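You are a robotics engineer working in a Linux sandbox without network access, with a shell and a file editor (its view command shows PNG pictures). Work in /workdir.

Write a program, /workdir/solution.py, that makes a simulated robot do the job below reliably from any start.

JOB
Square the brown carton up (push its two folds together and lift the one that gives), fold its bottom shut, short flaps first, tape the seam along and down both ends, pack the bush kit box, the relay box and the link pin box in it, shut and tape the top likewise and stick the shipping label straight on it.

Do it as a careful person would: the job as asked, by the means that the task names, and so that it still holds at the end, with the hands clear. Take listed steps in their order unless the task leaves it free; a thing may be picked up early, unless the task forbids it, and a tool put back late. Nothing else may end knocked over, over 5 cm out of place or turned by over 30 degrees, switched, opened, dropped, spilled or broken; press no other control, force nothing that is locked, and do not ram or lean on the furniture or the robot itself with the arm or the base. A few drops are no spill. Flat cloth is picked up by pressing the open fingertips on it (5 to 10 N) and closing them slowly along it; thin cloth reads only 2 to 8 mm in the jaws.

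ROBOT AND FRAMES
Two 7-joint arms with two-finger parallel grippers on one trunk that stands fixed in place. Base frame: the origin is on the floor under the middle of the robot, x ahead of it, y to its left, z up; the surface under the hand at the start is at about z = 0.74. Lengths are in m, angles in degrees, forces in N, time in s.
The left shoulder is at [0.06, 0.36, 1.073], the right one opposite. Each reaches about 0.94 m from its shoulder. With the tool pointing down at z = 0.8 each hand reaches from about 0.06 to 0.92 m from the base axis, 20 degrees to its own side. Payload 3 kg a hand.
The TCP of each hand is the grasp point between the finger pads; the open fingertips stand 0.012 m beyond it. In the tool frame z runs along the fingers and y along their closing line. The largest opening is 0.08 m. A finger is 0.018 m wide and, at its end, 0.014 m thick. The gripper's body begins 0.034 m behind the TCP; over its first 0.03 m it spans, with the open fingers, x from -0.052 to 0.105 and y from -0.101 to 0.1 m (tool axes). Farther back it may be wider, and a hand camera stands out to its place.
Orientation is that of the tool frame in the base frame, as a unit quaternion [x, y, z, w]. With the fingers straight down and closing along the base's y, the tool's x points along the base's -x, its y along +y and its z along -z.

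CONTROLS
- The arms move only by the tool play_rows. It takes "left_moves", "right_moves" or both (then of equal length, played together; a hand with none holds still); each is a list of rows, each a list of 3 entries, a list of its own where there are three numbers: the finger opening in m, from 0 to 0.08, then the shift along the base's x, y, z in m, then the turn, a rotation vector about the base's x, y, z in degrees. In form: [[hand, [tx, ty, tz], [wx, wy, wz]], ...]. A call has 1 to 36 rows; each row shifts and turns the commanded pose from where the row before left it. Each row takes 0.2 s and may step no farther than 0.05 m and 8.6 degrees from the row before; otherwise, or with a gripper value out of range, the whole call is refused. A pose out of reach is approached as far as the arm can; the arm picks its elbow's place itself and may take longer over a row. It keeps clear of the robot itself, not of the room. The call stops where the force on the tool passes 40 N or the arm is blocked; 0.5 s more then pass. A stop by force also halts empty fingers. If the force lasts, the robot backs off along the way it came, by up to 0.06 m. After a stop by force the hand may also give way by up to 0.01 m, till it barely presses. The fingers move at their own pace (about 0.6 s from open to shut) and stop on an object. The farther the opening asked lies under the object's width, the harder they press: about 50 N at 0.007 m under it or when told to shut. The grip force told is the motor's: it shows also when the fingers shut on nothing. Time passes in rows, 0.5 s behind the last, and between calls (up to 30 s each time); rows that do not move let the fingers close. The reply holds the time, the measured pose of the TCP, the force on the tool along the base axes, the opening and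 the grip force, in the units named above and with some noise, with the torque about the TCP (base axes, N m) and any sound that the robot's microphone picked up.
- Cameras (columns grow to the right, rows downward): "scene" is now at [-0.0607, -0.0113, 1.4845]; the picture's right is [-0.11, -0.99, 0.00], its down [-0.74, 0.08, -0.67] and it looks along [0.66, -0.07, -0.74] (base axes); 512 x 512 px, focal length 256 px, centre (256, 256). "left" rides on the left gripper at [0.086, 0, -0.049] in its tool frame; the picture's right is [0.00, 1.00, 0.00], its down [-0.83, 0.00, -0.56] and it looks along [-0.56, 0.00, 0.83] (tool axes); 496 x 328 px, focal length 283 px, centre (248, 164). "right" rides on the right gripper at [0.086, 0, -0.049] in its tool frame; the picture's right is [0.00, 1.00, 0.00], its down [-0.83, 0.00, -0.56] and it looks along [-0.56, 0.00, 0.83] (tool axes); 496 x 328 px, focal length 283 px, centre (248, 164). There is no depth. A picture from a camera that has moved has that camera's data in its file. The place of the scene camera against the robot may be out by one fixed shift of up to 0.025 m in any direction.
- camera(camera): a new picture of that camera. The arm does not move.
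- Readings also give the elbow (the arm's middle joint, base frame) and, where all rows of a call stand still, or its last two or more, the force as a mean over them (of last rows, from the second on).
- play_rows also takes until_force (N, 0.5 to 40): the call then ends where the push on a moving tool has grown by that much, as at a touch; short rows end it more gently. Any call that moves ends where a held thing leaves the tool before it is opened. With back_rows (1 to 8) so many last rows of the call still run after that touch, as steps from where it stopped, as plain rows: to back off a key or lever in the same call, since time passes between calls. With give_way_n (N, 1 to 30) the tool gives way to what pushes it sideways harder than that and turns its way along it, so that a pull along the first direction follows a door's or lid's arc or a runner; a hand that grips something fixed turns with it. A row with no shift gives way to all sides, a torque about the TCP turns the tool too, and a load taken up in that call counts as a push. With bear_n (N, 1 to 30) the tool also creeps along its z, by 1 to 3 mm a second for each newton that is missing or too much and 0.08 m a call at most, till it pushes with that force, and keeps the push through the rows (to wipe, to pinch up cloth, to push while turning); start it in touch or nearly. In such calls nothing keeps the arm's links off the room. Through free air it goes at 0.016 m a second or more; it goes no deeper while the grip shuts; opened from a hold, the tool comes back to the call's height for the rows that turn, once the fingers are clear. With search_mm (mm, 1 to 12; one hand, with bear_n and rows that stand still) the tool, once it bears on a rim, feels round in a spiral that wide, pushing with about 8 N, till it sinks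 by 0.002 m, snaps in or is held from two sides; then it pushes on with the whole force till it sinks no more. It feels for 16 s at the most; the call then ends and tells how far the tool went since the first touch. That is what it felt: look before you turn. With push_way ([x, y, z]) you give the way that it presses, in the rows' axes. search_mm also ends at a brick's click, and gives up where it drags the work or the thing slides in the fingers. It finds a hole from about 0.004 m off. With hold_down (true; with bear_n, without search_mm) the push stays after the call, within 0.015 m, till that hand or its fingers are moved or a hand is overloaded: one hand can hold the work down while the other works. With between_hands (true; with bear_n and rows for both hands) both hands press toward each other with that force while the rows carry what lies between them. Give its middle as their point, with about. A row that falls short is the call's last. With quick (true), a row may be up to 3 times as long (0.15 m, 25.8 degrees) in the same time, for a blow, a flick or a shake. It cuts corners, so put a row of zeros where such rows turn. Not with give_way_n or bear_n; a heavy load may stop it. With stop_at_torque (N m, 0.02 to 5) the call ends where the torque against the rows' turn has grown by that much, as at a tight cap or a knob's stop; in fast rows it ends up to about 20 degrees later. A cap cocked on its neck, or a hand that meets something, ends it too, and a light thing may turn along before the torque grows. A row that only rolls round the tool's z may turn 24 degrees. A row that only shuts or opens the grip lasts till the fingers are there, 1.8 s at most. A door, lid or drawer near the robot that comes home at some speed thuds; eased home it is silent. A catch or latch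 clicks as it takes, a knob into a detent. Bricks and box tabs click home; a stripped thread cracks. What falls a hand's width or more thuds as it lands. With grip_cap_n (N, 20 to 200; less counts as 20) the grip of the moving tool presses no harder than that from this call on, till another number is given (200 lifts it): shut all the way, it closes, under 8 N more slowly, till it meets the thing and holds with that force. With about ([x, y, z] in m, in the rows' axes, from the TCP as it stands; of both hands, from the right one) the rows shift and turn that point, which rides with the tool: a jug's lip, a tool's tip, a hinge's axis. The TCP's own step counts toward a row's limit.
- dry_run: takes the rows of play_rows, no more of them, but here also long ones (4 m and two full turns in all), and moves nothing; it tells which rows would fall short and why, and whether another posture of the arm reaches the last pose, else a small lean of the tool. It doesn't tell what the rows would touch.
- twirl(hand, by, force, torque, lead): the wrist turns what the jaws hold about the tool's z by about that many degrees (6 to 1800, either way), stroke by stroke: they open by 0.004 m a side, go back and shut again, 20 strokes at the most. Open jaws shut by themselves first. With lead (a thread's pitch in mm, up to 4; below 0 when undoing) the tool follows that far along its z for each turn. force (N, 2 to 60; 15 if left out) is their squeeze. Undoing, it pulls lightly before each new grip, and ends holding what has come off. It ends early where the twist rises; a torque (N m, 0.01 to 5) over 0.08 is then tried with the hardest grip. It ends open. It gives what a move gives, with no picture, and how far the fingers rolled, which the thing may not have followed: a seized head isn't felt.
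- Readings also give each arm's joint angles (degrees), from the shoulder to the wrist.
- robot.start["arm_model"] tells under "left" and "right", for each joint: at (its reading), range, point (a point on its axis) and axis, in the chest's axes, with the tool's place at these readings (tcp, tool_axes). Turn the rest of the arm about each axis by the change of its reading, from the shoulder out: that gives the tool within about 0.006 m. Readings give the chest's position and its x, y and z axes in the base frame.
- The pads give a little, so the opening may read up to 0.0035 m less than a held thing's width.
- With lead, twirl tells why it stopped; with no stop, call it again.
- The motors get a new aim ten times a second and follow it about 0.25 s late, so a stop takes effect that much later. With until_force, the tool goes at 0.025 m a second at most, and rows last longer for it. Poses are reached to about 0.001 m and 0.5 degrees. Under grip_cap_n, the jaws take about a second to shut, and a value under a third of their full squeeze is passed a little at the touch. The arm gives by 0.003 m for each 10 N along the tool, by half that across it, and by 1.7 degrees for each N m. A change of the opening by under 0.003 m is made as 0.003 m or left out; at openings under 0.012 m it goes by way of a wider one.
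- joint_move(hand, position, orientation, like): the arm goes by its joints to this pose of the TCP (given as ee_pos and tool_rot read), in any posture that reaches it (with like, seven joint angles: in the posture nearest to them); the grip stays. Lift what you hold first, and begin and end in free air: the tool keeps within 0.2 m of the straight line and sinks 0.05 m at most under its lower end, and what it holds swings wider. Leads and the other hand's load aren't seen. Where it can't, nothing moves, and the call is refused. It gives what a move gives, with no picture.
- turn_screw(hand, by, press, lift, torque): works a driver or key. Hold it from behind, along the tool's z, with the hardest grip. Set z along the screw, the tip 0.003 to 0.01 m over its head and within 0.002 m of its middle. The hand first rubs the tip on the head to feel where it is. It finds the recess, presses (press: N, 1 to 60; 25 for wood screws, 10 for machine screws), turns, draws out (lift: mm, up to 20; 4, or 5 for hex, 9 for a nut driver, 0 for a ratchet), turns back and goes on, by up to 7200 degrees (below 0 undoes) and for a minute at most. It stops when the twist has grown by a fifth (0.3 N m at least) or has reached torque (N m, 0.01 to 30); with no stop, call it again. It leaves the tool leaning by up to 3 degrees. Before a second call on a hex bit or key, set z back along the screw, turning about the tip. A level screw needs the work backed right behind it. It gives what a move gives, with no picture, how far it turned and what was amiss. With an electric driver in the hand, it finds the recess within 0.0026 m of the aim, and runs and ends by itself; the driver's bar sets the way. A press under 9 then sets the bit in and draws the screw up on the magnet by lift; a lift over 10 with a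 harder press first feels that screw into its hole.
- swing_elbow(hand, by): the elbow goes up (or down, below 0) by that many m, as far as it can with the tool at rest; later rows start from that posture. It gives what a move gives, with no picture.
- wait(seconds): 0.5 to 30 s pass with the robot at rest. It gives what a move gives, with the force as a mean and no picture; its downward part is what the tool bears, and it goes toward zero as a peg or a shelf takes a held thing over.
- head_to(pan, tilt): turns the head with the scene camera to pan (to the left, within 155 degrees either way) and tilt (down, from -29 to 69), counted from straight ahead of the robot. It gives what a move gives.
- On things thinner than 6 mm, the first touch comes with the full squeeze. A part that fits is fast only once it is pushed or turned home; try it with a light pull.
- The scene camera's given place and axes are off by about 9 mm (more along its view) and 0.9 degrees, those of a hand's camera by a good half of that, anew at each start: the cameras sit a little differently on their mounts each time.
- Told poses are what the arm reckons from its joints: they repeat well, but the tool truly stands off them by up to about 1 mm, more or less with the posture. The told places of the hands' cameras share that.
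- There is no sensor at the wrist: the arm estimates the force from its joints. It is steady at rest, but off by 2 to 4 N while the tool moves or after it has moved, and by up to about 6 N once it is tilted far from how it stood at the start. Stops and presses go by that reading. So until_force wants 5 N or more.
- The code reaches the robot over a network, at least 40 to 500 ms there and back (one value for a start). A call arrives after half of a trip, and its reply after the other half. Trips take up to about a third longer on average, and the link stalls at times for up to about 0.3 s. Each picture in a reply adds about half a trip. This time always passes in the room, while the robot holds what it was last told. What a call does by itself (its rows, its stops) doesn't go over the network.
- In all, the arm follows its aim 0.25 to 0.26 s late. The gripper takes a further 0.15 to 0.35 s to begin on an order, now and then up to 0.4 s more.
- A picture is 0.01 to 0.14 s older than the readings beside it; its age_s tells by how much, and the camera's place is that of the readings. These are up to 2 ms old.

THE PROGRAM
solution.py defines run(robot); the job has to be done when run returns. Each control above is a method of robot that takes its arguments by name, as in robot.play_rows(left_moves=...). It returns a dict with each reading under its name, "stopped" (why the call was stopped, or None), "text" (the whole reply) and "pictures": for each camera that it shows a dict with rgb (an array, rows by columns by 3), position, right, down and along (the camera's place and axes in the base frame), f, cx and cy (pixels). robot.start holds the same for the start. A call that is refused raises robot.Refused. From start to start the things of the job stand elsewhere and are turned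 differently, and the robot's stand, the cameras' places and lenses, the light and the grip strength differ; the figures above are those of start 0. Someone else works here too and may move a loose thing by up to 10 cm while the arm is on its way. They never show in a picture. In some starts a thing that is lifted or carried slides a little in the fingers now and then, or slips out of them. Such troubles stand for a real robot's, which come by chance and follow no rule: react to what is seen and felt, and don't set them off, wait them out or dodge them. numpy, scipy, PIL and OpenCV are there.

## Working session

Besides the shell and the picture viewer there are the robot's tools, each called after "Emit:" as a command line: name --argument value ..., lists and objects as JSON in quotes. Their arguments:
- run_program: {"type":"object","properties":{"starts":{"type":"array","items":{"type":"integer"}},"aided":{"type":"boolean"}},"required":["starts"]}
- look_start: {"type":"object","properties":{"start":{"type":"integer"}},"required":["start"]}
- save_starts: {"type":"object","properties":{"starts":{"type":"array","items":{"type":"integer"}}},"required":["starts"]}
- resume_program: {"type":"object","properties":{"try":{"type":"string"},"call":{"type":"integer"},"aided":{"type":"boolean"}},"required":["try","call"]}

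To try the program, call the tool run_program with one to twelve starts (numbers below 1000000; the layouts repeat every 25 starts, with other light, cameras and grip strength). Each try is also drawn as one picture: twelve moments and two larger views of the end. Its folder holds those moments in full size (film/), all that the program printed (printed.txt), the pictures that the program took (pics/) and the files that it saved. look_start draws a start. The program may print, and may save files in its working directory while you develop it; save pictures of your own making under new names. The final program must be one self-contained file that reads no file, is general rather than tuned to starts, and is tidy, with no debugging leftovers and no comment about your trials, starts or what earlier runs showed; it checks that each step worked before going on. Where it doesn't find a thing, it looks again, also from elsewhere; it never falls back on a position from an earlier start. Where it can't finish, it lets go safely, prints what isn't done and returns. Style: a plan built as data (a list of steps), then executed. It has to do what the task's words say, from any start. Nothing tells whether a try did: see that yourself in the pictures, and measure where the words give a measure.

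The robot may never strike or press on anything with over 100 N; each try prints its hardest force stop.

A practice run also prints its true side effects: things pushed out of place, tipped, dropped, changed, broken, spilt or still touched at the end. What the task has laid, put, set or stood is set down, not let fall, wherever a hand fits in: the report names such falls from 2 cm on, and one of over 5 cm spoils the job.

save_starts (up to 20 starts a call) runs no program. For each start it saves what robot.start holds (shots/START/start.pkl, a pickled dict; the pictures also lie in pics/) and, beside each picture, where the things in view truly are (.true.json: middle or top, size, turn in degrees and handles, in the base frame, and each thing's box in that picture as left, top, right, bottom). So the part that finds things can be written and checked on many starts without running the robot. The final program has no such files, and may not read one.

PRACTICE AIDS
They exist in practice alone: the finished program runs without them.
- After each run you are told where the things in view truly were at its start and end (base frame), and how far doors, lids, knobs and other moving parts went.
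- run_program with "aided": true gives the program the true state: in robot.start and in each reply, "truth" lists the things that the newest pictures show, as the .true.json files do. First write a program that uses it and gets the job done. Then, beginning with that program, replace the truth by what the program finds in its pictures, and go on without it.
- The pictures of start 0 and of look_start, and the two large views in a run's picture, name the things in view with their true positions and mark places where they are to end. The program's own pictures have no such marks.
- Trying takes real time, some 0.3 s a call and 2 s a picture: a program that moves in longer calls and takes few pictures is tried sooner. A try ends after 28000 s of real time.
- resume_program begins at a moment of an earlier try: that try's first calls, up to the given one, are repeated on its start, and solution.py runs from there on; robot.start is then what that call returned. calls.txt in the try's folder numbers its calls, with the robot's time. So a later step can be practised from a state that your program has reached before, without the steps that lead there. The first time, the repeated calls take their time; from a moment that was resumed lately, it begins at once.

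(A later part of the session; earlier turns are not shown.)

```bash
cd /workdir && sed -n 295,372p main/e_job.py; cat main/d_poses.py
```

```text
        The lower fingers stay on the short flaps and keep the carton from sliding. Halfway they
        step out from under the long flap, one after the other, so that it can be pressed flat.
        """
        arms, scene = self.arms, self.scene
        carton = scene.carton
        under, beyond = 0.058 - np.clip(-FLAP * sin(carton.left) - 0.008, 0, 0.013), 0.094

        def level(height, depth):
            return (under, height), (under - 0.081, height + 0.047), depth

        def folding(angle, inward, height=0.004, depth=0.024):
            return (inward, height), (0.058 * sin(angle) - 0.011 * cos(angle),
                                      0.058 * cos(angle) + 0.011 * sin(angle)), depth

        def through(*stages, hands=HANDS, step=0.008):
            arms.move({hand: [end_on_pose(carton, hand, *stage) for stage in stages]
                       for hand in hands}, step=step, spin=3, ramp=True)

        for hand in HANDS:
            arms.travel(hand, end_on_pose(carton, hand, *level(0.13, -0.06)),
                        POSTURES["end on"][hand])
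        through(level(0.13, -0.06), level(0.055, -0.025), step=0.03)
        through(level(0.05, 0.012), level(0.032, 0.024), level(0.005, 0.024))
        through(*(folding(angle, under) for angle in (0, 20, 40, 55)))
        for hand in HANDS:
            through(folding(38, under, 0.014), folding(35, under, 0.016, -0.028),
                    folding(35, beyond, 0.028, -0.028), folding(35, beyond, 0.028),
                    folding(35, beyond), folding(55, beyond), hands=[hand])
        through(*(folding(angle, beyond) for angle in (72, 90, 72, 52, 32)))
        through(folding(32, beyond, 0.02), folding(32, beyond, 0.02, -0.06), step=0.02)
        carton = scene.inspect_carton(left=40, right=carton.right, short=85)
        require(carton.left > 20 and carton.short > 50, "the short flaps have sprung back")

    def fold_long_flaps(self):
        """Fold the left flap and then the right one, each while the other hand backs the carton."""
        arms, scene = self.arms, self.scene
        carton = scene.carton

        def right(*stage):
            return flap_pose(carton, "right", *stage)

        arms.travel("left", bracing_pose(carton, 0.06))
        arms.travel("right", right(-40), POSTURES["long flaps"]["right"])
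        arms.move({"left": [bracing_pose(carton, 0.1), bracing_pose(carton, 0.06)],
                   "right": [right(-40, 0.09), right(-40, 0.03, 40)]})
        arms.go("right", right(0, 0.004, 40), step=0.008)
        arms.go("left", bracing_pose(carton), step=0.008)
        arms.go("right", right(-12, 0.06, 48),
                *(right(angle, 0.057) for angle in (12, 30, 50, 72, 92)), step=0.008)
        arms.both(lambda hand: [raised(arms.aim[hand], 0.08)], step=0.02)
        carton = scene.inspect_carton(left=42, right=42, short=85)
        require(min(carton.left, carton.right) > 28, "the long flaps have sprung back")

    # ----- Taping --------------------------------------------------------------------------------

    def take_gun(self):
        """Lift the gun; gives how it first sat in the fingers."""
        arms, scene = self.arms, self.scene
        arms.rest("right")
        gun = scene.inspect("tape gun", "left")
        pose = absolute(GUN_HOLD, gun)._replace(grip=0.06)
        self.pick_up("tape gun", "left", pose, 0.02, FULL_GRIP)
        self.gun_home = self.gun_home or gun
        self.taken_at["left"] = absolute(GUN_HOLD, self.gun_home)
        gripped = scene.in_fingers("tape gun", "left", GUN_HOLD)
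        arms.go("left", raised(arms.aim["left"], 0.03), step=0.01)
        arms.rise("left")
        return gripped

    def hold_down(self):
        self.arms.press("right", -UP, HOLDING_FORCE - self.arms.force("right")[2], 0.0004)

    def tape_is_cut(self):
        """Whether the snap of the blade was heard later than the rip of the roll."""
        return self.arms.heard.rfind("snap") > self.arms.heard.rfind("rip")

    def tape(self):
        """Hold the flaps shut and run the gun up one end, along the seam and down the other."""


# ---------------------------------------------------------------------------------------------
# Hand poses for the work on the carton
# ---------------------------------------------------------------------------------------------

# The height of the upper long flaps' hinges while the carton stands upside down, and upright.
HINGES = {"bottom": TABLE + 0.1775, "top": TABLE + 0.1035}

# The height at which the hands hold the carton when it first stands.
STANDING = TABLE + 0.133

# The seam's heading for taping and labelling, at which both arms reach well.
TAPING = 25.0

# Joint angles near those that each kind of work needs.
POSTURES = {
    "end on": {"left": (2, 10, -9, 111, 73, 96, -93), "right": (5, 10, -2, 112, 77, 88, -91)},
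    "long flaps": {"left": (-12, 16, 26, 123, 60, 45, -124), "right": (20, 45, 0, 70, 30, 70, -60)},
    "turning": {"left": (20, 25, -10, 115, 80, 45, -120), "right": (10, 55, 5, 60, 40, 80, -110)},
    "holding": {"right": (0, 55, 48, 72, -45, 50, 25)},
    "label": {"left": (10, 48, 10, 78, 20, 70, -125), "right": (10, 48, -2, 85, 80, 9, 4)},
}

# Stages of opening the flat carton: the angle between its two lower walls, how far the longer
# one is lifted, the squeeze, the left and right tool's tilt, and how far the push has moved
# from the fingers' sides to their tips. The carton is sheared past square, as it springs back.
OPENING = [(2, 0, -15, 0, 0, 0), (2, 0, 6, 0, 0, 0), (2, 0, 28, 0, 0, 0), (6, 0, 28, 0, 0, 0),
           (12, 0, 20, 0, 0, 0), (25, 0, 12, 0, 0, 0), (40, 6, 9, 3, 3, 0), (55, 16, 8, 8, 10, 0),
           (70, 27, 7, 12, 16, 0), (90, 34, 7, 20, 22, 0), (105, 39, 7, 32, 32, 0),
           (120, 42, 7, 48, 48, 0.3), (135, 43, 8, 65, 65, 0.7), (135, 43, 12, 80, 80, 1)]


def opening_pose(flat, hand, stage):
    """Fingers on one fold of the flat carton, pushing it toward the other fold."""
    angle, lift, squeeze, left_tilt, right_tilt, tips = stage
    along = way(flat.yaw)
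    knee = middle(flat, 0.003) + along * 0.035 - way(flat.yaw + 90) * 0.008
    short = along * cos(angle - lift) + UP * sin(angle - lift)
    left = knee + 0.22 * (UP * sin(lift) - along * cos(lift)) + 0.006 * tips * short
    right = knee + (0.15 - 0.006 * tips) * short
    push = unit(right - left) * squeeze / 1700
    if hand == "left":
        fold, R, depth = left + push, tool(flat.yaw, left_tilt), 0.0105
    else:
        fold, R, depth = right - push, tool(flat.yaw + 180, right_tilt), 0.0052
    return Pose(fold + R @ vec(0.009 * (1 - tips), 0, -depth * (1 - tips) - 0.014 * tips), R, 0.04)


def standing_pose(flat, hand, point, roll, apart=0.0):
    """The hand while the opened carton is carried to a point and rolled onto its top flaps."""
    left, right = (opening_pose(flat, side, OPENING[-1]).p for side in HANDS)
    frame = turn(UP, (-90 - flat.yaw) * roll / 90) @ turn(way(flat.yaw), -roll)
    offset = ((left - right) / 2 - way(flat.yaw) * apart) * SIDE[hand]
    R = tool(flat.yaw + 90 - 90 * SIDE[hand], 80 + 10 * min(roll / 45, 1))
    return Pose(point + frame @ offset, frame @ R, 0.04)


def end_on_pose(carton, hand, lower, upper, depth):
    """Fingers that reach in over one end of a carton whose seam runs from right to left.

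    The two fingers are given as (inward, upward) from the hinge of the near long flap.
    """
    inward, across = -SIDE[hand] * way(carton.yaw), way(carton.yaw - 90)
    pointing = inward * cos(15) - UP * sin(15)
    hinge = (middle(carton) - way(carton.yaw - 90 - carton.skew) * 0.0755
             + inward * (depth - 0.11))
    first, second = (hinge + across * a + UP * b + inward * (b - lower[1]) * sin(15) / cos(15)
                     for a, b in (lower, upper))
    R = axes(unit(np.cross(first - second, pointing)) * SIDE[hand], pointing)
    opening = np.clip(np.linalg.norm(second - first) - FINGER_THICKNESS, 0, WIDE_OPEN)
    return Pose((first + second) / 2 - R[:, 2] * 0.006, R, opening)


def flap_pose(carton, hand, angle, radius=0.06, tilt=55, inside=False):
    """Fingertips on the hand's long flap, with that flap folded in by `angle` from upright."""
    heading = carton.yaw - 90 * SIDE[hand]
    inward = way(heading)
    normal = (UP * sin(angle) - inward * cos(angle)) * (-1 if inside else 1)
    point = (middle(carton) - inward * 0.076 + normal * 0.002
             + (inward * sin(angle) + UP * cos(angle)) * radius)
    return fingertips_at(point, tool(heading, tilt), 0.06 if inside else WIDE_OPEN, normal)


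def bracing_pose(carton, back=0.0):
    """The left hand astride its edge of the carton: one finger on the flap, one at the wall."""
    inward = way(carton.yaw - 90)
    on_flap, at_wall = (middle(carton, up) - inward * (0.0765 - across)
                        for across, up in ((0.044, 0.008), (-0.004, -0.025)))
    R = axes(-way(carton.yaw), np.cross(way(carton.yaw), unit(on_flap - at_wall)))
    return fingertips_at((on_flap + at_wall) / 2 - R[:, 2] * back, R,
                         np.linalg.norm(on_flap - at_wall))


def pinching_pose(carton, hand, flap):
    """Fingers astride the middle of the left or the right long flap, which stands upright."""
    outward = way(carton.yaw + 90 * SIDE[flap] - carton.skew)
    return Pose(middle(carton, 0.054) + outward * 0.0765, tool(carton.yaw, 0, SIDE[hand]))


def on_top(carton, along, across=0.0, height=0.0):
    """A point over the shut flaps, counted from the middle of the seam."""
    return middle(carton, 0.001 + height) + way(carton.yaw) * along + way(carton.yaw + 90) * across


def pressing_pose(point, heading, tilt, grip):
    return fingertips_at(point, tool(heading, tilt), grip, UP)


# The right hand presses both long flaps down and turns aside to make room for the gun:
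# its heading from the seam's, its tilt, its height over the shut flaps and its opening.
HOLDING = [(0, 20, 0.075, 0.08), (0, 20, 0.03, 0.08), (0, 20, 0.015, 0.06), (0, 20, 0.005, 0.04),
           (0, 20, -0.002, 0.025), (30, 25, -0.002, 0.025), (55, 28, -0.002, 0.04),
           (76, 30, -0.002, 0.06), (76, 45, -0.003, 0.06), (72, 45, -0.005, 0.054)]

# The way of the gun's roller: along the seam, over the shut flaps, and the gun's lean. Each part
# but the first begins where the roller has felt its way onto a face of the carton.
STROKE = {
    "approach": [(-0.155, -0.041, -15), (-0.134, -0.041, -15)],
    "near end": [(-0.116, -0.041, -15), (-0.116, -0.004, -15), (-0.115, 0.006, -15),
                 (-0.112, 0.014, -15), (-0.108, 0.026, -15), (-0.1, 0.026, -15), (-0.1, 0.02, -15)],
    "onto the top": [(-0.1, 0.0115, -15), (-0.085, 0.012, -15)],
    "seam": [(-0.03, 0.0125, 0), (0.03, 0.0125, 15), (0.08, 0.011, 35)],
    "round the edge": [(0.11, 0.009, 50), (0.125, 0.009, 50), (0.136, 0.002, 50),
                       (0.138, -0.008, 50), (0.133, -0.009, 50)],
    "far end": [(0.119, -0.009, 50), (0.118, -0.038, 50)],
    "cutting": [(0.1195, -0.038, 42), (0.1205, -0.036, 39), (0.1215, -0.032, 36),
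                (0.122, -0.028, 33)],
    "away": [(0.15, -0.034, 38), (0.155, 0.04, 30)],
}
GUN_HOLD = Pose(GUN_GRIP, tool(0))


def taping_pose(carton, along, height, lean, across=0.0, hold=GUN_HOLD):
    """The hand that holds the gun with its roller there, leaning forward by `lean`."""
    gun = axes(-UP * cos(lean) - way(carton.yaw) * sin(lean), way(carton.yaw + 90))
    return Pose(on_top(carton, along, across, height) + gun @ (hold.p - GUN_ROLLER), gun @ hold.R)


def clamping_pose(hand, point, yaw, roll, tilt, press):
    """Fingertips on one long wall, opposite those of the other hand, rolled about their line."""
    frame = turn(UP, yaw) @ turn(LEFT, roll)
    R = tool(-90 * SIDE[hand], 90 - tilt)
    wall = HALF_WIDTH - press + FINGER_HALF_WIDTH * abs(sin(tilt))
    return Pose(point + frame @ (LEFT * SIDE[hand] * wall - R[:, 2] * FINGER_TIP), frame @ R, 0.07)


LABEL_HOLD = fingertips_at(np.zeros(3), axes(LEFT, AHEAD))

# The held end of the label on its way down: along its place, over it, and the fingers' pitch.
LAYING = [(-0.018, 0.07, 35), (-0.018, 0.055, 35), (-0.023, 0.042, 38), (-0.026, 0.029, 42),
          (-0.029, 0.018, 45)]


def label_pose(place, along, height, pitch, hold=LABEL_HOLD):
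    """Fingers that pinch the label's end from above and below, pointing along it and down."""
    x, y, z = middle(place, height) + way(place.yaw) * along
    return absolute(hold, Place(x, y, place.yaw, z, pitch))


def dabbing_pose(place, along, height, heading=180, tilt=10):
    return pressing_pose(middle(place, height) + way(place.yaw) * along, place.yaw + heading, tilt,
                         0.025)


def standing_poses(x, y):
    """The poses that come closest to other things, when the carton is first stood at this place."""
    return [standing_pose(Place(x, y, -90), hand, vec(x, y, STANDING), 90, 0.075) for hand in HANDS]


def closing_poses(x, y):
    """The same for folding and taping it."""
    taping, end_on = (Carton(x, y, yaw, HINGES["top"]) for yaw in (TAPING, 90))
    poses = [taping_pose(taping, 0.14, -0.04, lean)._replace(grip=0.02) for lean in (50, 30)]
    poses += [flap_pose(taping, "right", 0, 0.004, 40), flap_pose(taping, "right", -25),
              bracing_pose(taping)]
    for hand in HANDS:
        poses += [end_on_pose(end_on, hand, (0.058, 0.02), (-0.006, 0.06), -0.05),
                  end_on_pose(end_on, hand, (0.058, 0.005), (-0.023, 0.052), 0.024),
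                  clamping_pose(hand, vec(x - 0.04, y, TABLE + 0.15), TAPING, 0, 12, -0.03)]
    return poses


def packing_poses(x, y):
    """The same for setting it down right way up, and packing it."""
    return [pose for hand in HANDS for pose in (
        clamping_pose(hand, vec(x + 0.045, y, TABLE + 0.085), 0, 180, -14, -0.03),
        flap_pose(Carton(x, y, 0, HINGES["top"]), hand, -68, 0.078, 42))]


# How a box is held: the camera's heading from the box's own, how far the fingers swing toward
# the camera and sideways, how far along the box they are and how deep their tips reach.
Grasp = namedtuple("Grasp", "side tilt roll shift depth")


def box_pose(place, grasp):
    length, width, height = place.size
    heading, skew = place.yaw + grasp.side, wrap(grasp.side, 90)
    span = width if abs(wrap(grasp.side, 180)) < 45 else length
    R = turn(way(heading), grasp.roll) @ tool(heading, grasp.tilt, 1)
    point = middle(place, height + FINGER_TIP - grasp.depth) + way(heading - skew) * grasp.shift
    return Pose(point, R, min(span + 0.022 + 0.03 * abs(sin(skew)), WIDE_OPEN))


def box_grasps(place, hand):
    """The ways to take a box, each with a measure of how awkward it is; the plainest first."""
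    length = place.size[0]
    found = []
    for side, skew, tilt, roll, shift, depth in block(
            range(0, 360, 90 if length < 0.06 else 180), (0, -25, 25), (0, -20, 20, -35, 35, 48),
            (0, -15, 15), (0, -0.2, 0.2, -0.33, 0.33), (0.022, 0.016)):
        swing = abs(wrap(SIDE[hand] * (place.yaw + side + skew) - 115))
        if swing < 150 and abs(shift) * length < length / 2 - 0.012:
            cost = (swing / 60 + side % 180 / 30 + abs(skew) / 6 + abs(tilt) / 15 + abs(roll) / 4
                    + abs(shift) * 6 - depth * 200)
            found.append((cost, Grasp(side + skew, tilt, roll, shift * length, depth)))
    return sorted(found)
```

```bash
cd /workdir && cat main/a_base.py
```

```text
"""Squares up a flat carton, tapes its bottom, packs three boxes, tapes its top and labels it.

The job is the list PLAN near the end. Before it come the geometry, the arms, the vision and the
steps themselves. Lengths are in m, angles in degrees, forces in N, all in the base frame.
"""
from collections import Counter, namedtuple
from contextlib import suppress

import cv2
import numpy as np
from scipy.spatial.transform import Rotation


class Trouble(Exception):
    """A move or a check did not come out as it should."""


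def require(condition, complaint):
    if not condition:
        raise Trouble(complaint)


# ---------------------------------------------------------------------------------------------
# Geometry
# ---------------------------------------------------------------------------------------------

TABLE = 0.74
HANDS = ("left", "right")
SIDE = {"left": 1, "right": -1}
AHEAD, LEFT, UP = np.eye(3)

# A goal for one hand; an entry that is None stays as it is.
Pose = namedtuple("Pose", "p R grip", defaults=(None, None, None))


def vec(*values):
    return np.array(values, float)


def sin(degrees):
    return np.sin(np.radians(degrees))


def cos(degrees):
    return np.cos(np.radians(degrees))


def unit(vector):
    return vector / np.linalg.norm(vector)


def way(degrees):
    """The level unit vector with this heading."""
    return vec(cos(degrees), sin(degrees), 0)


def wrap(angle, period=360.0, near=0.0):
    """The angle that equals this one, up to whole periods, and lies closest to `near`."""
    return near + (angle - near + period / 2) % period - period / 2


def turn(axis, degrees):
    return Rotation.from_rotvec(unit(axis) * degrees, degrees=True).as_matrix()


def axes(x, z):
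    return np.column_stack([x, np.cross(z, x), z])


def tool(heading, tilt=0.0, camera=-1):
    """Fingers that point down, swung toward `heading` by `tilt` and closing across it.

    The hand camera is ahead of the fingers (1) or behind them (-1).
    """
    ahead = way(heading)
    return axes(camera * (ahead * cos(tilt) + UP * sin(tilt)), ahead * sin(tilt) - UP * cos(tilt))


def raised(pose, by):
    return pose._replace(p=pose.p + UP * by)


def block(*values):
    """All combinations of the given coordinates, as rows."""
    return np.array(np.meshgrid(*values), float).reshape(len(values), -1).T


# ---------------------------------------------------------------------------------------------
# The hands' shape, and their distance from the things on the table
# ---------------------------------------------------------------------------------------------

FINGER_TIP = 0.012
FINGER_HALF_WIDTH = 0.009
FINGER_THICKNESS = 0.014
WIDE_OPEN = 0.08
CAMERA_AT = vec(0.086, 0, -0.049)
CAMERA_LEAN = 34.2

# An upright block that stands on the table: middle, heading, half sizes and height of its top.
Obstacle = namedtuple("Obstacle", "x y yaw half_x half_y top")


def fingertips_at(point, R, grip=None, normal=None):
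    """The pose that puts the fingertips on a point; on a slanted surface their leading edge."""
    edge = 0.0 if normal is None else np.clip(6 * normal @ R[:, 0], -1, 1)
    return Pose(point - R[:, 2] * FINGER_TIP + R[:, 0] * FINGER_HALF_WIDTH * edge, R, grip)


def hand_points(pose):
    """Points spread over the fingers, the gripper's body, its camera and the wrist."""
    inner = pose.grip / 2
    outer = inner + FINGER_THICKNESS
    parts = [
        block((-0.009, 0.009), (-outer, -inner, inner, outer), (FINGER_TIP, -0.012)),
        block((-0.012, 0.012), (-outer - 0.014, outer + 0.014), (-0.03,)),
        block((-0.028, 0, 0.028), np.linspace(-0.104, 0.104, 11), (-0.036, -0.075, -0.112)),
        block((-0.055,), (-0.04, 0, 0.04), (-0.04, -0.075, -0.112)),
        block((0.05, 0.07, 0.09, 0.11), (-0.024, 0, 0.024), (-0.04, -0.085)),
        np.array([way(angle) * 0.05 - UP * back
                  for angle in range(0, 360, 30) for back in (0.12, 0.16, 0.2, 0.24)]),
    ]
    return pose.p + np.vstack(parts) @ pose.R.T


def gap(points, obstacles):
    """The least distance between the points and the obstacles, below 0 where one is inside."""
    least = 1.0
    for item in obstacles:
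        offset = points - vec(item.x, item.y, item.top)
        beyond = np.column_stack([abs(offset @ way(item.yaw)) - item.half_x,
                                  abs(offset @ way(item.yaw + 90)) - item.half_y, offset[:, 2]])
        distance = np.linalg.norm(np.maximum(beyond, 0), axis=1) + np.minimum(beyond.max(1), 0)
        least = min(least, distance.min())
    return least


def clearance(poses, obstacles):
    return gap(np.vstack([hand_points(pose) for pose in poses]), obstacles)


# ---------------------------------------------------------------------------------------------
# The arms
# ---------------------------------------------------------------------------------------------

REST_POSTURE = (10, 5, 4, 115, 0, 60, 15)


def other(hand):
    return HANDS[hand == "left"]


def rest_pose(hand):
    return Pose(vec(0.52, 0.45 * SIDE[hand], 1.12), tool(0))


class Chain:
    """The kinematics of one arm, for choosing postures and judging reach."""

    def __init__(self, start, hand):
        model, chest = start["arm_model"][hand], np.array(start["chest position"])
        self.at = np.radians(model["at"])
        self.low, self.high = np.radians(model["range"]).T
        self.points = np.array(model["point"]) + chest
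        self.axes = np.array([unit(np.array(axis, float)) for axis in model["axis"]])
        self.crosses = [np.cross(np.eye(3), axis) for axis in self.axes]
        self.tcp = np.array(model["tcp"]) + chest
        self.tool = Rotation.from_matrix(np.array(model["tool_axes"]).T).as_matrix()

    def forward(self, q):
        """The tool's pose at these joint angles (radians), and the Jacobian there."""
        R, shift, points, directions = np.eye(3), np.zeros(3), [], []
        for point, axis, cross, angle in zip(self.points, self.axes, self.crosses, q - self.at):
            points.append(R @ point + shift)
            directions.append(R @ axis)
            step = np.eye(3) + np.sin(angle) * cross + (1 - np.cos(angle)) * cross @ cross
            shift = shift + R @ (point - step @ point)
            R = R @ step
        p, directions = R @ self.tcp + shift, np.array(directions)
        jacobian = np.vstack([np.cross(directions, p - np.array(points)).T, 0.3 * directions.T])
        return Pose(p, R @ self.tool), jacobian

    def solve(self, goal, like):
        """Joint angles near `like` for the goal, and the degrees left to the nearest joint stop.

        The margin is negative where the goal is out of reach.
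        """
        q = np.radians(like)
        for _ in range(40):
            pose, jacobian = self.forward(q)
            twist = Rotation.from_matrix(goal.R @ pose.R.T).as_rotvec()
            error = np.r_[goal.p - pose.p, 0.3 * twist]
            if np.linalg.norm(error) < 5e-4:
                return np.degrees(q), np.degrees(np.minimum(q - self.low, self.high - q).min())
            change = jacobian.T @ np.linalg.solve(jacobian @ jacobian.T + 1e-4 * np.eye(6), error)
            q = np.clip(q + change * min(1, 0.3 / abs(change).max()), self.low, self.high)
        return np.degrees(q), -1.0


class Arms:
    """Moves both arms through goals given as absolute poses."""

    def __init__(self, robot):
        self.robot = robot
        self.reading = dict(robot.start)
        self.chain = {hand: Chain(robot.start, hand) for hand in HANDS}
        self.aim = {hand: self.measured(hand, WIDE_OPEN) for hand in HANDS}
        self.ceiling = TABLE + 0.3
        self.heard = ""

    def call(self, control, **arguments):
        reply = getattr(self.robot, control)(**arguments)
        self.reading.update(reply)
        self.heard += "".join(line for line in reply["text"].splitlines() if "heard" in line)
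        return reply

    def measured(self, hand, grip=None):
        return Pose(np.array(self.reading[hand + "_ee_pos"], float),
                    Rotation.from_quat(self.reading[hand + "_tool_rot"]).as_matrix(), grip)

    def force(self, hand):
        return np.array(self.reading[hand + "_wrist_force"], float)

    def opening(self, hand):
        return self.reading[hand + "_grip_width"]

    def take_up(self, hands):
        """After a stop, the commanded poses are the measured ones."""
        for hand in hands:
            self.aim[hand] = self.measured(hand, self.aim[hand].grip)

    def rows(self, paths, step, spin, least, ramp):
        """Rows that lead through the goals, with both hands reaching theirs at the same time."""
        rows = {hand: [] for hand in paths}
        for goals in zip(*paths.values()):
            legs, count = [], least
            for hand, goal in zip(paths, goals):
                start = self.aim[hand]
                goal = Pose(*(old if new is None else new for old, new in zip(start, goal)))
                shift = goal.p - start.p
                twist = Rotation.from_matrix(goal.R @ start.R.T).as_rotvec(degrees=True)
                count = max(count, np.linalg.norm(shift) / step, np.linalg.norm(twist) / spin)
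                legs.append((hand, start.grip if ramp else goal.grip, goal.grip, shift, twist))
                self.aim[hand] = goal
            count = int(np.ceil(count))
            for hand, first, last, shift, twist in legs:
                rows[hand] += [[float(grip), (shift / count).tolist(), (twist / count).tolist()]
                               for grip in np.linspace(first, last, count + 1)[1:]]
        return rows

    def move(self, paths, step=0.04, spin=8.0, least=1, ramp=False, **options):
        """Lead each hand through its list of poses. True where `until_force` felt a touch."""
        rows = self.rows(paths, step, spin, least, ramp)
        for first in range(0, len(rows[next(iter(rows))]), 36):
            batch = {hand + "_moves": moves[first:first + 36] for hand, moves in rows.items()}
            reply = self.call("play_rows", **batch, **options)
            stopped = reply["stopped"]
            if stopped:
                self.take_up(HANDS if "limit" in stopped else paths)
                touched = "as was asked" in stopped or "blocked" in stopped
                require(touched and "until_force" in options, stopped)
                return True
            for hand in paths:
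                if any(key.startswith(hand) and "out of reach" in key for key in reply):
                    short = np.linalg.norm(self.aim[hand].p - self.measured(hand).p)
                    self.take_up([hand] if short < 0.012 else paths)
                    require(short < 0.012, f"the {hand} arm does not reach")
        return False

    def go(self, hand, *poses, **options):
        return self.move({hand: poses}, **options)

    def both(self, poses_of, **options):
        """Move both hands at once, through the poses that `poses_of(hand)` lists."""
        return self.move({hand: poses_of(hand) for hand in HANDS}, **options)

    def grasp(self, hand, force):
        """Shut the fingers and give the width that they stopped at."""
        self.go(hand, Pose(grip=0.0), grip_cap_n=force)
        return self.opening(hand)

    def press(self, hand, direction, force, give):
        """Advance in short moves until the push has grown by `force`; `give` is in m per N."""
        free = self.force(hand)
        for _ in range(7):
            missing = force - (free - self.force(hand)) @ direction
            if missing < 1:
                return
            self.go(hand, Pose(self.aim[hand].p + direction * min(missing * give, 0.006)))

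    def overhead(self, pose):
        """The pose, raised as far as needed for the whole hand to pass over everything."""
        lowest = hand_points(pose._replace(grip=WIDE_OPEN))[:, 2].min()
        return raised(pose, max(0.0, self.ceiling - lowest))

    def rise(self, *hands):
        paths = {hand: [self.overhead(self.aim[hand])] for hand in hands}
        if any(path[0].p[2] > self.aim[hand].p[2] + 0.003 for hand, path in paths.items()):
            self.move(paths)

    def posture(self, hand, pose, like=None):
        """Joint angles for a pose and their margin; by default the rest posture, rolled to suit."""
        if like is None:
            outward = np.degrees(np.arctan2(SIDE[hand] * pose.p[1] - 0.36, pose.p[0] - 0.06))
            camera = np.degrees(np.arctan2(SIDE[hand] * pose.R[1, 0], pose.R[0, 0]))
            like = REST_POSTURE[:6] + (wrap(camera - outward - 165, near=-45),)
        return self.chain[hand].solve(pose, like)

    def can_reach(self, hand, pose, like=None):
        """Whether the arm gets to the pose, and to the place overhead of it."""
        return all(self.posture(hand, goal, like)[1] > 5 for goal in (pose, self.overhead(pose)))

    def swing(self, hand, pose, angles, splits=2):
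        """Go by the joints; a way that is refused is tried in two halves."""
        try:
            reply = self.call("joint_move", hand=hand, position=pose.p.tolist(),
                              orientation=Rotation.from_matrix(pose.R).as_quat().tolist(),
                              like=[float(angle) for angle in angles])
        except self.robot.Refused as refusal:
            require(splits > 0, f"the {hand} arm finds no way: {refusal}")
            between = (np.array(self.reading[hand + "_joint angles"]) + angles) / 2
            half = self.overhead(self.chain[hand].forward(np.radians(between))[0])
            self.swing(hand, half, self.chain[hand].solve(half, between)[0], splits - 1)
            self.swing(hand, pose, angles, splits - 1)
            return
        self.aim[hand] = pose._replace(grip=self.aim[hand].grip)
        if reply["stopped"]:
            self.take_up([hand])
            raise Trouble(reply["stopped"])

    def travel(self, hand, pose, like=None):
        """Rise, then go by the joints to a place overhead of the pose, in the posture given."""
        self.rise(hand)
        goal = self.overhead(pose)
        homeward = unit((self.chain[hand].points[0] - goal.p) * (1, 1, 0))
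        goals = [goal._replace(p=goal.p + homeward * nearer) for nearer in (0, 0.02, 0.04)]
        goal = next((goal for goal in goals if self.posture(hand, goal, like)[1] > 2), goal)
        self.swing(hand, goal, self.posture(hand, goal, like)[0])

    def reach(self, hand, pose, like=None):
        """Get to a pose: straight where it is close, else by way of a place overhead of it."""
        aim = self.aim[hand]
        turned = Rotation.from_matrix(pose.R @ aim.R.T).magnitude()
        if np.linalg.norm((pose.p - aim.p)[:2]) > 0.12 or turned > np.radians(45):
            self.travel(hand, pose, like)
        aim = self.aim[hand]
        if np.linalg.norm(pose.p - aim.p) > 1e-4 or pose.grip != aim.grip or turned > 1e-3:
            self.go(hand, pose)

    def rest(self, *hands):
        away = [hand for hand in hands
                if np.linalg.norm(self.aim[hand].p - rest_pose(hand).p) > 0.01]
        if away:
            self.rise(*away)
        for hand in away:
            self.travel(hand, rest_pose(hand))
```

```bash
cd /workdir && cat main/c_scene.py
```

```text
# ---------------------------------------------------------------------------------------------
# Finding things
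# ---------------------------------------------------------------------------------------------

CARTON_DOUBT = dict(x=0.03, y=0.03, yaw=15, skew=6, left=20, right=20, short=20)

# The ways in which the left, the right and the short flaps may stand.
FLAP_STATES = [(0, 0, 0), (-40, -40, 0), (0, 0, 50), (40, 0, 85), (0, 40, 85), (42, 42, 85),
               (90, 90, 90)]

# How far each thing may slide and turn in the fingers.
SLIPS = {"held label": dict(x=0.01, y=0.01, z=0.002, yaw=10, dip=2),
         "tape gun": dict(y=0.002, z=0.005, yaw=2, dip=6),
         **dict.fromkeys(BOXES, dict(x=0.01, y=0.002, z=0.005, dip=6))}


def vantage(target, side, distance, slant=32):
    """The hand pose whose camera sees the target from that side, `slant` off the vertical."""
    R = tool(side + 180, slant - 32)
    eye = target + distance * (way(side) * sin(slant) + UP * cos(slant))
    return Pose(eye - R @ CAMERA_AT, R, WIDE_OPEN)


def blocks_of(name, place):
    blocks = THINGS[name].blocks
    if name in BOXES:
        blocks = [(0, 0, place.size[0] / 2, place.size[1] / 2, place.size[2])]
    elif name == "carton":
        spread = FLAP * sin(max(-place.left, -place.right, 0))
        upright = FLAP * cos(np.clip(min(place.left, place.right, place.short), 0, 85))
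        blocks = [(0, 0, HALF_LENGTH, HALF_WIDTH + spread, place.z + upright - TABLE)]
    return [Obstacle(*(middle(place) + way(place.yaw) * x + way(place.yaw + 90) * y)[:2],
                     place.yaw, half_x, half_y, TABLE + height)
            for x, y, half_x, half_y, height in blocks]


def rim_of(name, place):
    """Points round the foot of a thing."""
    ring = np.array([(a, b, 0) for a, b, _ in block(*[np.linspace(-1, 1, 9)] * 2, (0,))
                     if max(abs(a), abs(b)) == 1])
    return np.vstack([vec(item.x, item.y, TABLE)
                      + ring * (item.half_x, item.half_y, 0) @ turn(UP, item.yaw).T
                      for item in blocks_of(name, place)])


def label_place(carton):
    """Where the label belongs: along the left half of the top."""
    x, y, z = middle(carton, 0.001) + way(carton.yaw + 90) * 0.036
    return Place(x, y, carton.yaw, z)


class Scene:
    """Looks for the things on the table and keeps track of where they are."""

    def __init__(self, arms):
        self.arms = arms
        self.cameras = {name: Camera(name) for name in ("scene",) + HANDS}
        self.places = {}
        self.carton = None
        self.near, self.left, self.right = 0.5, 0.5, -0.5
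        self.board = Place(1.1, 0, 0)

    def snap(self, name):
        picture = self.arms.call("camera", camera=name)["pictures"][name]
        opening = self.arms.opening(name) if name in HANDS else None
        return View(self.cameras[name], picture, opening)

    def overview(self):
        self.arms.rest(*HANDS)
        return self.snap("scene")

    def view_of(self, hand, target, side, distance, slant=32):
        """A picture of the target, from as near to the given place as the hand can safely get."""
        obstacles = self.obstacles()
        for farther in (0, 0.06, 0.12, 0.2):
            for heading, more in ((side, 0), (side, 12), (side, 24), (180, 0), (180, 24)):
                pose = vantage(target, heading, distance + farther, slant + more)
                if clearance([pose], obstacles) > 0.012 and self.arms.can_reach(hand, pose):
                    self.arms.reach(hand, pose)
                    return self.snap(hand)
        raise Trouble(f"the {hand} hand finds no place to look from")

    def on_table(self, x, y, margin=0.0):
        return self.near + margin < x < 1.1 and self.right + margin < y < self.left - margin

    def obstacles(self, *ignored):
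        """The leaflet's board, the room to both sides of the table, and the things on it."""
        board = self.board
        found = [Obstacle(*(middle(board) + way(board.yaw) * (0.1 + 0.4 * height))[:2], board.yaw,
                          0.1, 0.225, TABLE + height + 0.04) for height in np.arange(0, 0.26, 0.04)]
        found += [Obstacle(0.7, y, 0, 1, 0.1, 2) for y in (self.left + 0.28, self.right - 0.28)]
        for name, place in {**self.places, "carton": self.carton}.items():
            if place and name not in ignored:
                found += blocks_of(name, place)
        return found

    def spot(self, name, view, around=None, size=None):
        """Where the thing seems to be in one picture, or None."""
        def allowed(x, y):
            close = around is None or np.hypot(x - around.x, y - around.y) < 0.16
            return close and self.on_table(x, y, -0.03)

        size = size or BOXES.get(name, [None])[0]
        place = sketch(view, name, Place(0, 0, 0, THINGS[name].foot, 0, size), allowed)
        usual = -90 if name == "flat carton" else 0
        return place and place._replace(yaw=wrap(place.yaw, THINGS[name].period, usual))

    def search(self, name):
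        """Find a thing roughly: with the head camera, or else from over parts of the table."""
        place = self.spot(name, self.overview())
        for hand in HANDS:
            for y in (0.1, 0.35, 0.55):
                if place is None:
                    target = vec(0.76, y * SIDE[hand], TABLE)
                    place = self.spot(name, self.view_of(hand, target, 180, 0.48))
            self.arms.rest(hand)
        require(place is not None, f"the {name} is not to be seen")
        return place

    def locate(self, name):
        """Where the thing was last seen; it is searched for if it has been lost."""
        if name not in self.places:
            self.places[name] = self.search(name)
        return self.places[name]

    def measure(self, name, view, around):
        """The thing's place in one close picture, whichever way it lies, or None."""
        best, best_share = None, 0.5
        for size in BOXES.get(name, [None]):
            guess = best_share < 0.9 and self.spot(name, view, around, size)
            if guess:
                place, share = fit([view], THINGS[name], guess, dict(x=0.02, y=0.02, yaw=15))
                if share > best_share:
                    best, best_share = place, share + 0.1
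        return best

    def inspect(self, name, hand, side=180):
        """Measure a thing from close by; look elsewhere if it is no longer where it was."""
        thing = THINGS[name]
        for _ in range(4):
            known = self.places.pop(name, None) or self.search(name)
            away = middle(known) - middle(self.carton or known)
            if name in BOXES and 0 < np.hypot(*away[:2]) < 0.3:
                side = np.degrees(np.arctan2(away[1], away[0]))
            view = self.view_of(hand, middle(known, thing.height), side, thing.distance)
            place = self.measure(name, view, known)
            if place:
                self.places[name] = place
                if np.hypot(place.x - known.x, place.y - known.y) < 0.04:
                    return place
        raise Trouble(f"the {name} cannot be made out")

    def in_fingers(self, name, hand, hold, size=None, view=None):
        """Where a held thing seems to be, counted from where it would be with this hold on it."""
        view, now = view or self.snap(hand), self.arms.measured(hand)
        back = hold.R @ now.R.T
        view.position, view.axes = hold.p + back @ (view.position - now.p), back @ view.axes
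        place, share = fit([view], THINGS[name], Place(0, 0, 0, 0, 0, size), SLIPS[name],
                           reaches=(40, 25, 15, 8, 5, 4, 3))
        require(share > 0.3, f"the {name} does not sit in the fingers as it should")
        return place

    def in_carton(self, name, hand):
        """Whether a box is to be seen in the open carton, from either of two sides."""
        carton = self.carton
        floor = block((-0.11, 0.11), (-0.075, 0.075), (-0.09, -0.03)) @ turn(UP, carton.yaw).T
        for side in (180, 90 * SIDE[hand]):
            view = self.view_of(hand, middle(carton, -0.06), side, 0.36, 22)
            seen = view.mask(THINGS[name].colour) & view.cover([middle(carton) + floor])
            if seen.sum() > 200:
                return True
        return False

    def tape_shows(self, view, points):
        """Whether tape lies on the carton at these points, with bare card to both sides."""
        warmth = view.chroma[..., 0] - view.chroma[..., 2]
        aside = way(self.carton.yaw + 90) * 0.042
        on, left, right = (view.sample(warmth, points + aside * side) for side in (0, 1, -1))
        return np.median(on - (left + right) / 2) > 0.025

    def inspect_tape(self):
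        """Check that the tape runs along the seam and down both ends."""
        carton = self.carton
        for hand, end in (("left", 1), ("right", -1)):
            self.arms.rest(other(hand))
            edge = middle(carton) + way(carton.yaw) * HALF_LENGTH * end
            side = carton.yaw + (62 if hand == "left" else -160)
            view = self.view_of(hand, edge - UP * 0.02, side, 0.27, 50)
            require((view.position - edge) @ way(carton.yaw) * end > 0.03, "an end is out of sight")
            for first, last in ((edge - UP * 0.03, edge - UP * 0.045), (edge, middle(carton))):
                require(self.tape_shows(view, np.linspace(first, last, 30)), "some tape is missing")

    def inspect_label(self):
        """Measure the label that lies on the carton."""
        guess = label_place(self.carton)
        view = self.view_of("left", middle(guess), 120, 0.26)
        label, share = fit([view], THINGS["label"], guess, dict(x=0.02, y=0.02, yaw=10),
                           reaches=(30, 20, 12, 8, 5, 3))
        require(share > 0.4, "the label is not on the carton")
        return label

    def inspect_carton(self, **expected):
        """Measure the squared-up carton and its flaps from both sides, however it stands."""
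        thing = THINGS["carton"]
        guess = self.carton = self.carton._replace(**expected)
        for side, farther in ((125, 0.0), (150, 0.06), (105, 0.03)):
            self.arms.rise(*HANDS)
            views = [self.view_of(hand, middle(guess, thing.height), side * SIDE[hand],
                                  thing.distance + farther, 36) for hand in HANDS]
            carton, share = fit(views, thing, guess, CARTON_DOUBT)
            for flaps in [guess[5:]] + FLAP_STATES if share < 0.64 else []:
                for place in placings(views, Carton(*guess[:4], 0, *flaps)):
                    place, matched = fit(views, thing, place, CARTON_DOUBT)
                    if matched > share + 0.05:
                        carton, share = place, matched
            if share > 0.52:
                self.carton = carton
                return carton
        raise Trouble("the carton cannot be made out")

    def calibrate(self):
        """Learn how the three cameras sit, from the flat carton's outline in several pictures."""
        name, doubt = "flat carton", dict(x=0.05, y=0.05, yaw=15)
        flat = self.search(name)
        views = [self.snap("scene")]
        views += [self.view_of(hand, middle(flat), 90 * SIDE[hand], 0.52) for hand in HANDS]
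        flat, share = fit(views, THINGS[name], self.spot(name, views[1]) or flat, doubt, True)
        require(share > 0.6, "the flat carton's outline is unclear")
        for hand in reversed(HANDS):
            self.arms.rest(other(hand))
            corner = middle(flat) - way(flat.yaw) * 0.15 * SIDE[hand] - way(flat.yaw + 90) * 0.09
            views += [self.view_of(hand, corner, side * SIDE[hand], 0.24) for side in (180, 20)]
        flat, share = fit(views, THINGS[name], flat, doubt, True)
        require(share > 0.75, "the flat carton's outline is unclear")
        self.places[name] = flat

    def survey(self):
        """Find the table's edges, the leaflet's board and all the things of the job."""
        self.arms.call("head_to", pan=0, tilt=42)
        self.calibrate()
        view = self.overview()
        self.near, self.left, self.right = table_edges(view)
        self.board = board_foot(view) or self.board
        for name in (*BOXES, "tape gun", "label"):
            place = self.spot(name, view) or self.search(name)
            doubt = dict(x=0.005, y=0.005, yaw=8)
            self.places[name] = fit([view], THINGS[name], place, doubt, reaches=(3, 2))[0]
        for name, hand in (("label", "right"), ("tape gun", "left")):
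            self.inspect(name, hand)
            self.arms.rest(hand)
```

```bash
cd /workdir && grep -n -A12 '^\[25\]' runs/089_start23/log.txt | head -20 | cut -c1-170; grep -A14 '^\[25\]' runs/089_start21/log.txt | head -20 | cut -c1-170; ls runs/089_start23/film; cat tools/off.py; cat tools/plan_lib.py
```

```text
101:[25] lay the label on the top #469 t987 real 952
102-   label #473 [106,-271,-30] -48 0 [0.814, 0.816]
103-   fit label [0.825,-0.204] -23.4 q1.00 
104-   #476 STOP stopped in row 6 (right hand): the force on the tool passed its limit at 94 N (the reading [0,0,-1] [-2,0,3]
105-   TROUBLE #476 stopped in row 6 (right hand): the force on the tool passed its limit at 94 N (the readings are from after the stop); the commanded pose is now the me
106-Could not lay the label on the top: stopped in row 6 (right hand): the force on the tool passed its limit at 94 N (the readings are from after the stop); the commande
107-   label #483 [106,-271,-30] -48 0 [0.814, 0.816]
108-   label #486 [106,-271,-30] -48 0 [0.814, 0.816]
109-   fit carton [0.6289,-0.0388] 25.5 z0.844 [1,88,88,85] q0.80 | true [0.628,-0.04,0.748] -155 b:90,90,89,89 t:90,90,90,90 w90
110:[25] lay the label on the top #486 t1018 real 971
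111-   label #490 [105,-270,-30] -48 0 [0.814, 0.816]
112-   fit label [0.825,-0.204] -23.4 q1.00 
113-   #493 STOP stopped in row 6 (right hand): the force on the tool passed its limit at 84 N (the reading [0,1,1] [-1,-1,1]
114-   TROUBLE #493 stopped in row 6 (right hand): the force on the tool passed its limit at 84 N (the readings are from after the stop); the commanded pose is now the me
115-Could not lay the label on the top: stopped in row 6 (right hand): the force on the tool passed its limit at 84 N (the readings are from after the stop); the commande
116-   label #500 [105,-270,-30] -48 0 [0.814, 0.816]
117-   label #503 [105,-270,-30] -48 0 [0.814, 0.816]
118-   fit carton [0.6282,-0.0397] 25.2 z0.844 [1,88,88,85] q0.79 | true [0.627,-0.041,0.748] -155 b:90,90,89,89 t:90,90,90,90 w90
119:[25] lay the label on the top #503 t1046 real 987
120-   label #507 [108,-269,-30] -48 0 [0.814, 0.816]
[25] lay the label on the top #579 t1108 real 1032
   label #583 [-40,-447,-30] -25 0 [0.814, 0.816]
   fit label [0.793,-0.39] -0.6 q0.99 
   #588 STOP stopped in row 1 (right hand): the force on the tool passed its limit at 40 N (the reading [0,-2,0] [0,2,-1]
   TROUBLE #588 stopped in row 1 (right hand): the force on the tool passed its limit at 40 N (the readings are from after the stop); the commanded pose is now the measur
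Could not lay the label on the top: stopped in row 1 (right hand): the force on the tool passed its limit at 40 N (the readings are from after the stop); the commanded po
   label #595 [-41,-447,-30] -25 1 [0.814, 0.816]
   label #598 [-41,-447,-30] -25 1 [0.814, 0.816]
   fit carton [0.6605,0.0004] 24.5 z0.844 [2,88,89,86] q0.80 | true [0.66,0.001,0.748] -155 b:90,90,89,89 t:90,90,90,90 w91
[25] lay the label on the top #598 t1138 real 1051
   label #602 [-41,-447,-30] -25 1 [0.814, 0.816]
   fit label [0.791,-0.39] -1.0 q1.00 
   label #612 [1,-1,81] 0 55 [0.88, 0.97]
   held held label [3.3,-0.6,1.1] [0.4,-1.2] q0.89
[26] press the label down #621 t1192 real 1143
   label #625 [-1,0,0] 0 0 [0.844, 0.845]
   fit label [0.644,0.032] 24.2 q1.00 
   label #636 [-1,0,0] -1 0 [0.845, 0.845]
   fit label [0.645,0.032] 24.2 q1.00 
[27] draw the hands clear #636 t1235 real 1174
00_0s.png
01_37s.png
02_67s.png
03_120s.png
04_174s.png
05_282s.png
06_391s.png
07_573s.png
08_674s.png
09_833s.png
10_976s.png
11_1165s.png
import pickle,sys,os,numpy as np
exec(open('/workdir/main/a_base.py').read()+open('/workdir/main/b_vision.py').read()+open('/workdir/main/c_scene.py').read())
def r3(v,k=3): return str(np.round(np.asarray(v,float),k).tolist()).replace(' ','')
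def load(run):
    S=pickle.load(open(f'/workdir/runs/{run}/shots.pkl','rb')); cams={n:Camera(n) for n in('scene','left','right')}
    for s in S:
        p=s['picture']; p['rgb']=cv2.imdecode(p['rgb'],1); s['view']=View(cams[s['camera']],p,s['opening'])
    return S,cams
def overlay(s,parts,k=2,col=(255,0,255),im=None):
    v=s['view']; im=cv2.resize(s['picture']['rgb'],None,fx=k,fy=k,interpolation=cv2.INTER_CUBIC) if im is None else im
    w,n=v.outline(parts)
    for p in (w@v.project(np.vstack(parts))+.5)*k-.5: cv2.circle(im,tuple((p*16).round().astype(int).tolist()),12,col,-1,cv2.LINE_AA,4)
    return im
def save(ims,cols,name='/workdir/view/a.png'):
    h=max(i.shape[0] for i in ims); w=max(i.shape[1] for i in ims); ims=[np.pad(i,((0,h-i.shape[0]),(0,w-i.shape[1]),(0,0))) for i in ims]; ims+=[ims[0]*0]*(-len(ims)%cols)
    cv2.imwrite(name,np.vstack([np.hstack(ims[i:i+cols]) for i in range(0,len(ims),cols)])[...,::-1])
import sys,pickle,time; sys.path.insert(0,'/workdir/tools'); from lay import layout
exec(''.join(open(f'/workdir/main/{f}.py').read() for f in('a_base','b_vision','c_scene','d_poses','e_job')))
def r3(v,k=2): return str(np.round(np.asarray(v,float),k).tolist()).replace(' ','')
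LAY=pickle.load(open('/workdir/x/layouts.pkl','rb'))
def make(s):
    T=layout(s); st=pickle.load(open(f'/workdir/shots/{s}/start.pkl','rb')); R=type('R',(),{'start':st}); j=Job(R); sc=j.scene; L=LAY[s]
    sc.near,sc.left,sc.right=L['edges']; sc.board=Place(*L['board']); sc.places['tape gun']=Place(*L['gun'])
    for n in BOXES: t=T[n]; sc.places[n]=Place(*t['centre'][:2],t['yaw']+90*(n=='relay box'),size=BOXES[n][0])
    t=T['shipping label']; sc.places['label']=Place(*t['centre'][:2],wrap(t['yaw']+90,180),.815)
    t=T['brown carton inside']; p=vec(*t['top'])+.075*way(t['yaw'])+.045*way(t['yaw']+90); sc.places['flat carton']=Place(p[0],p[1],t['yaw'])
    sc.survey=lambda:0; j.survey(); return j
```

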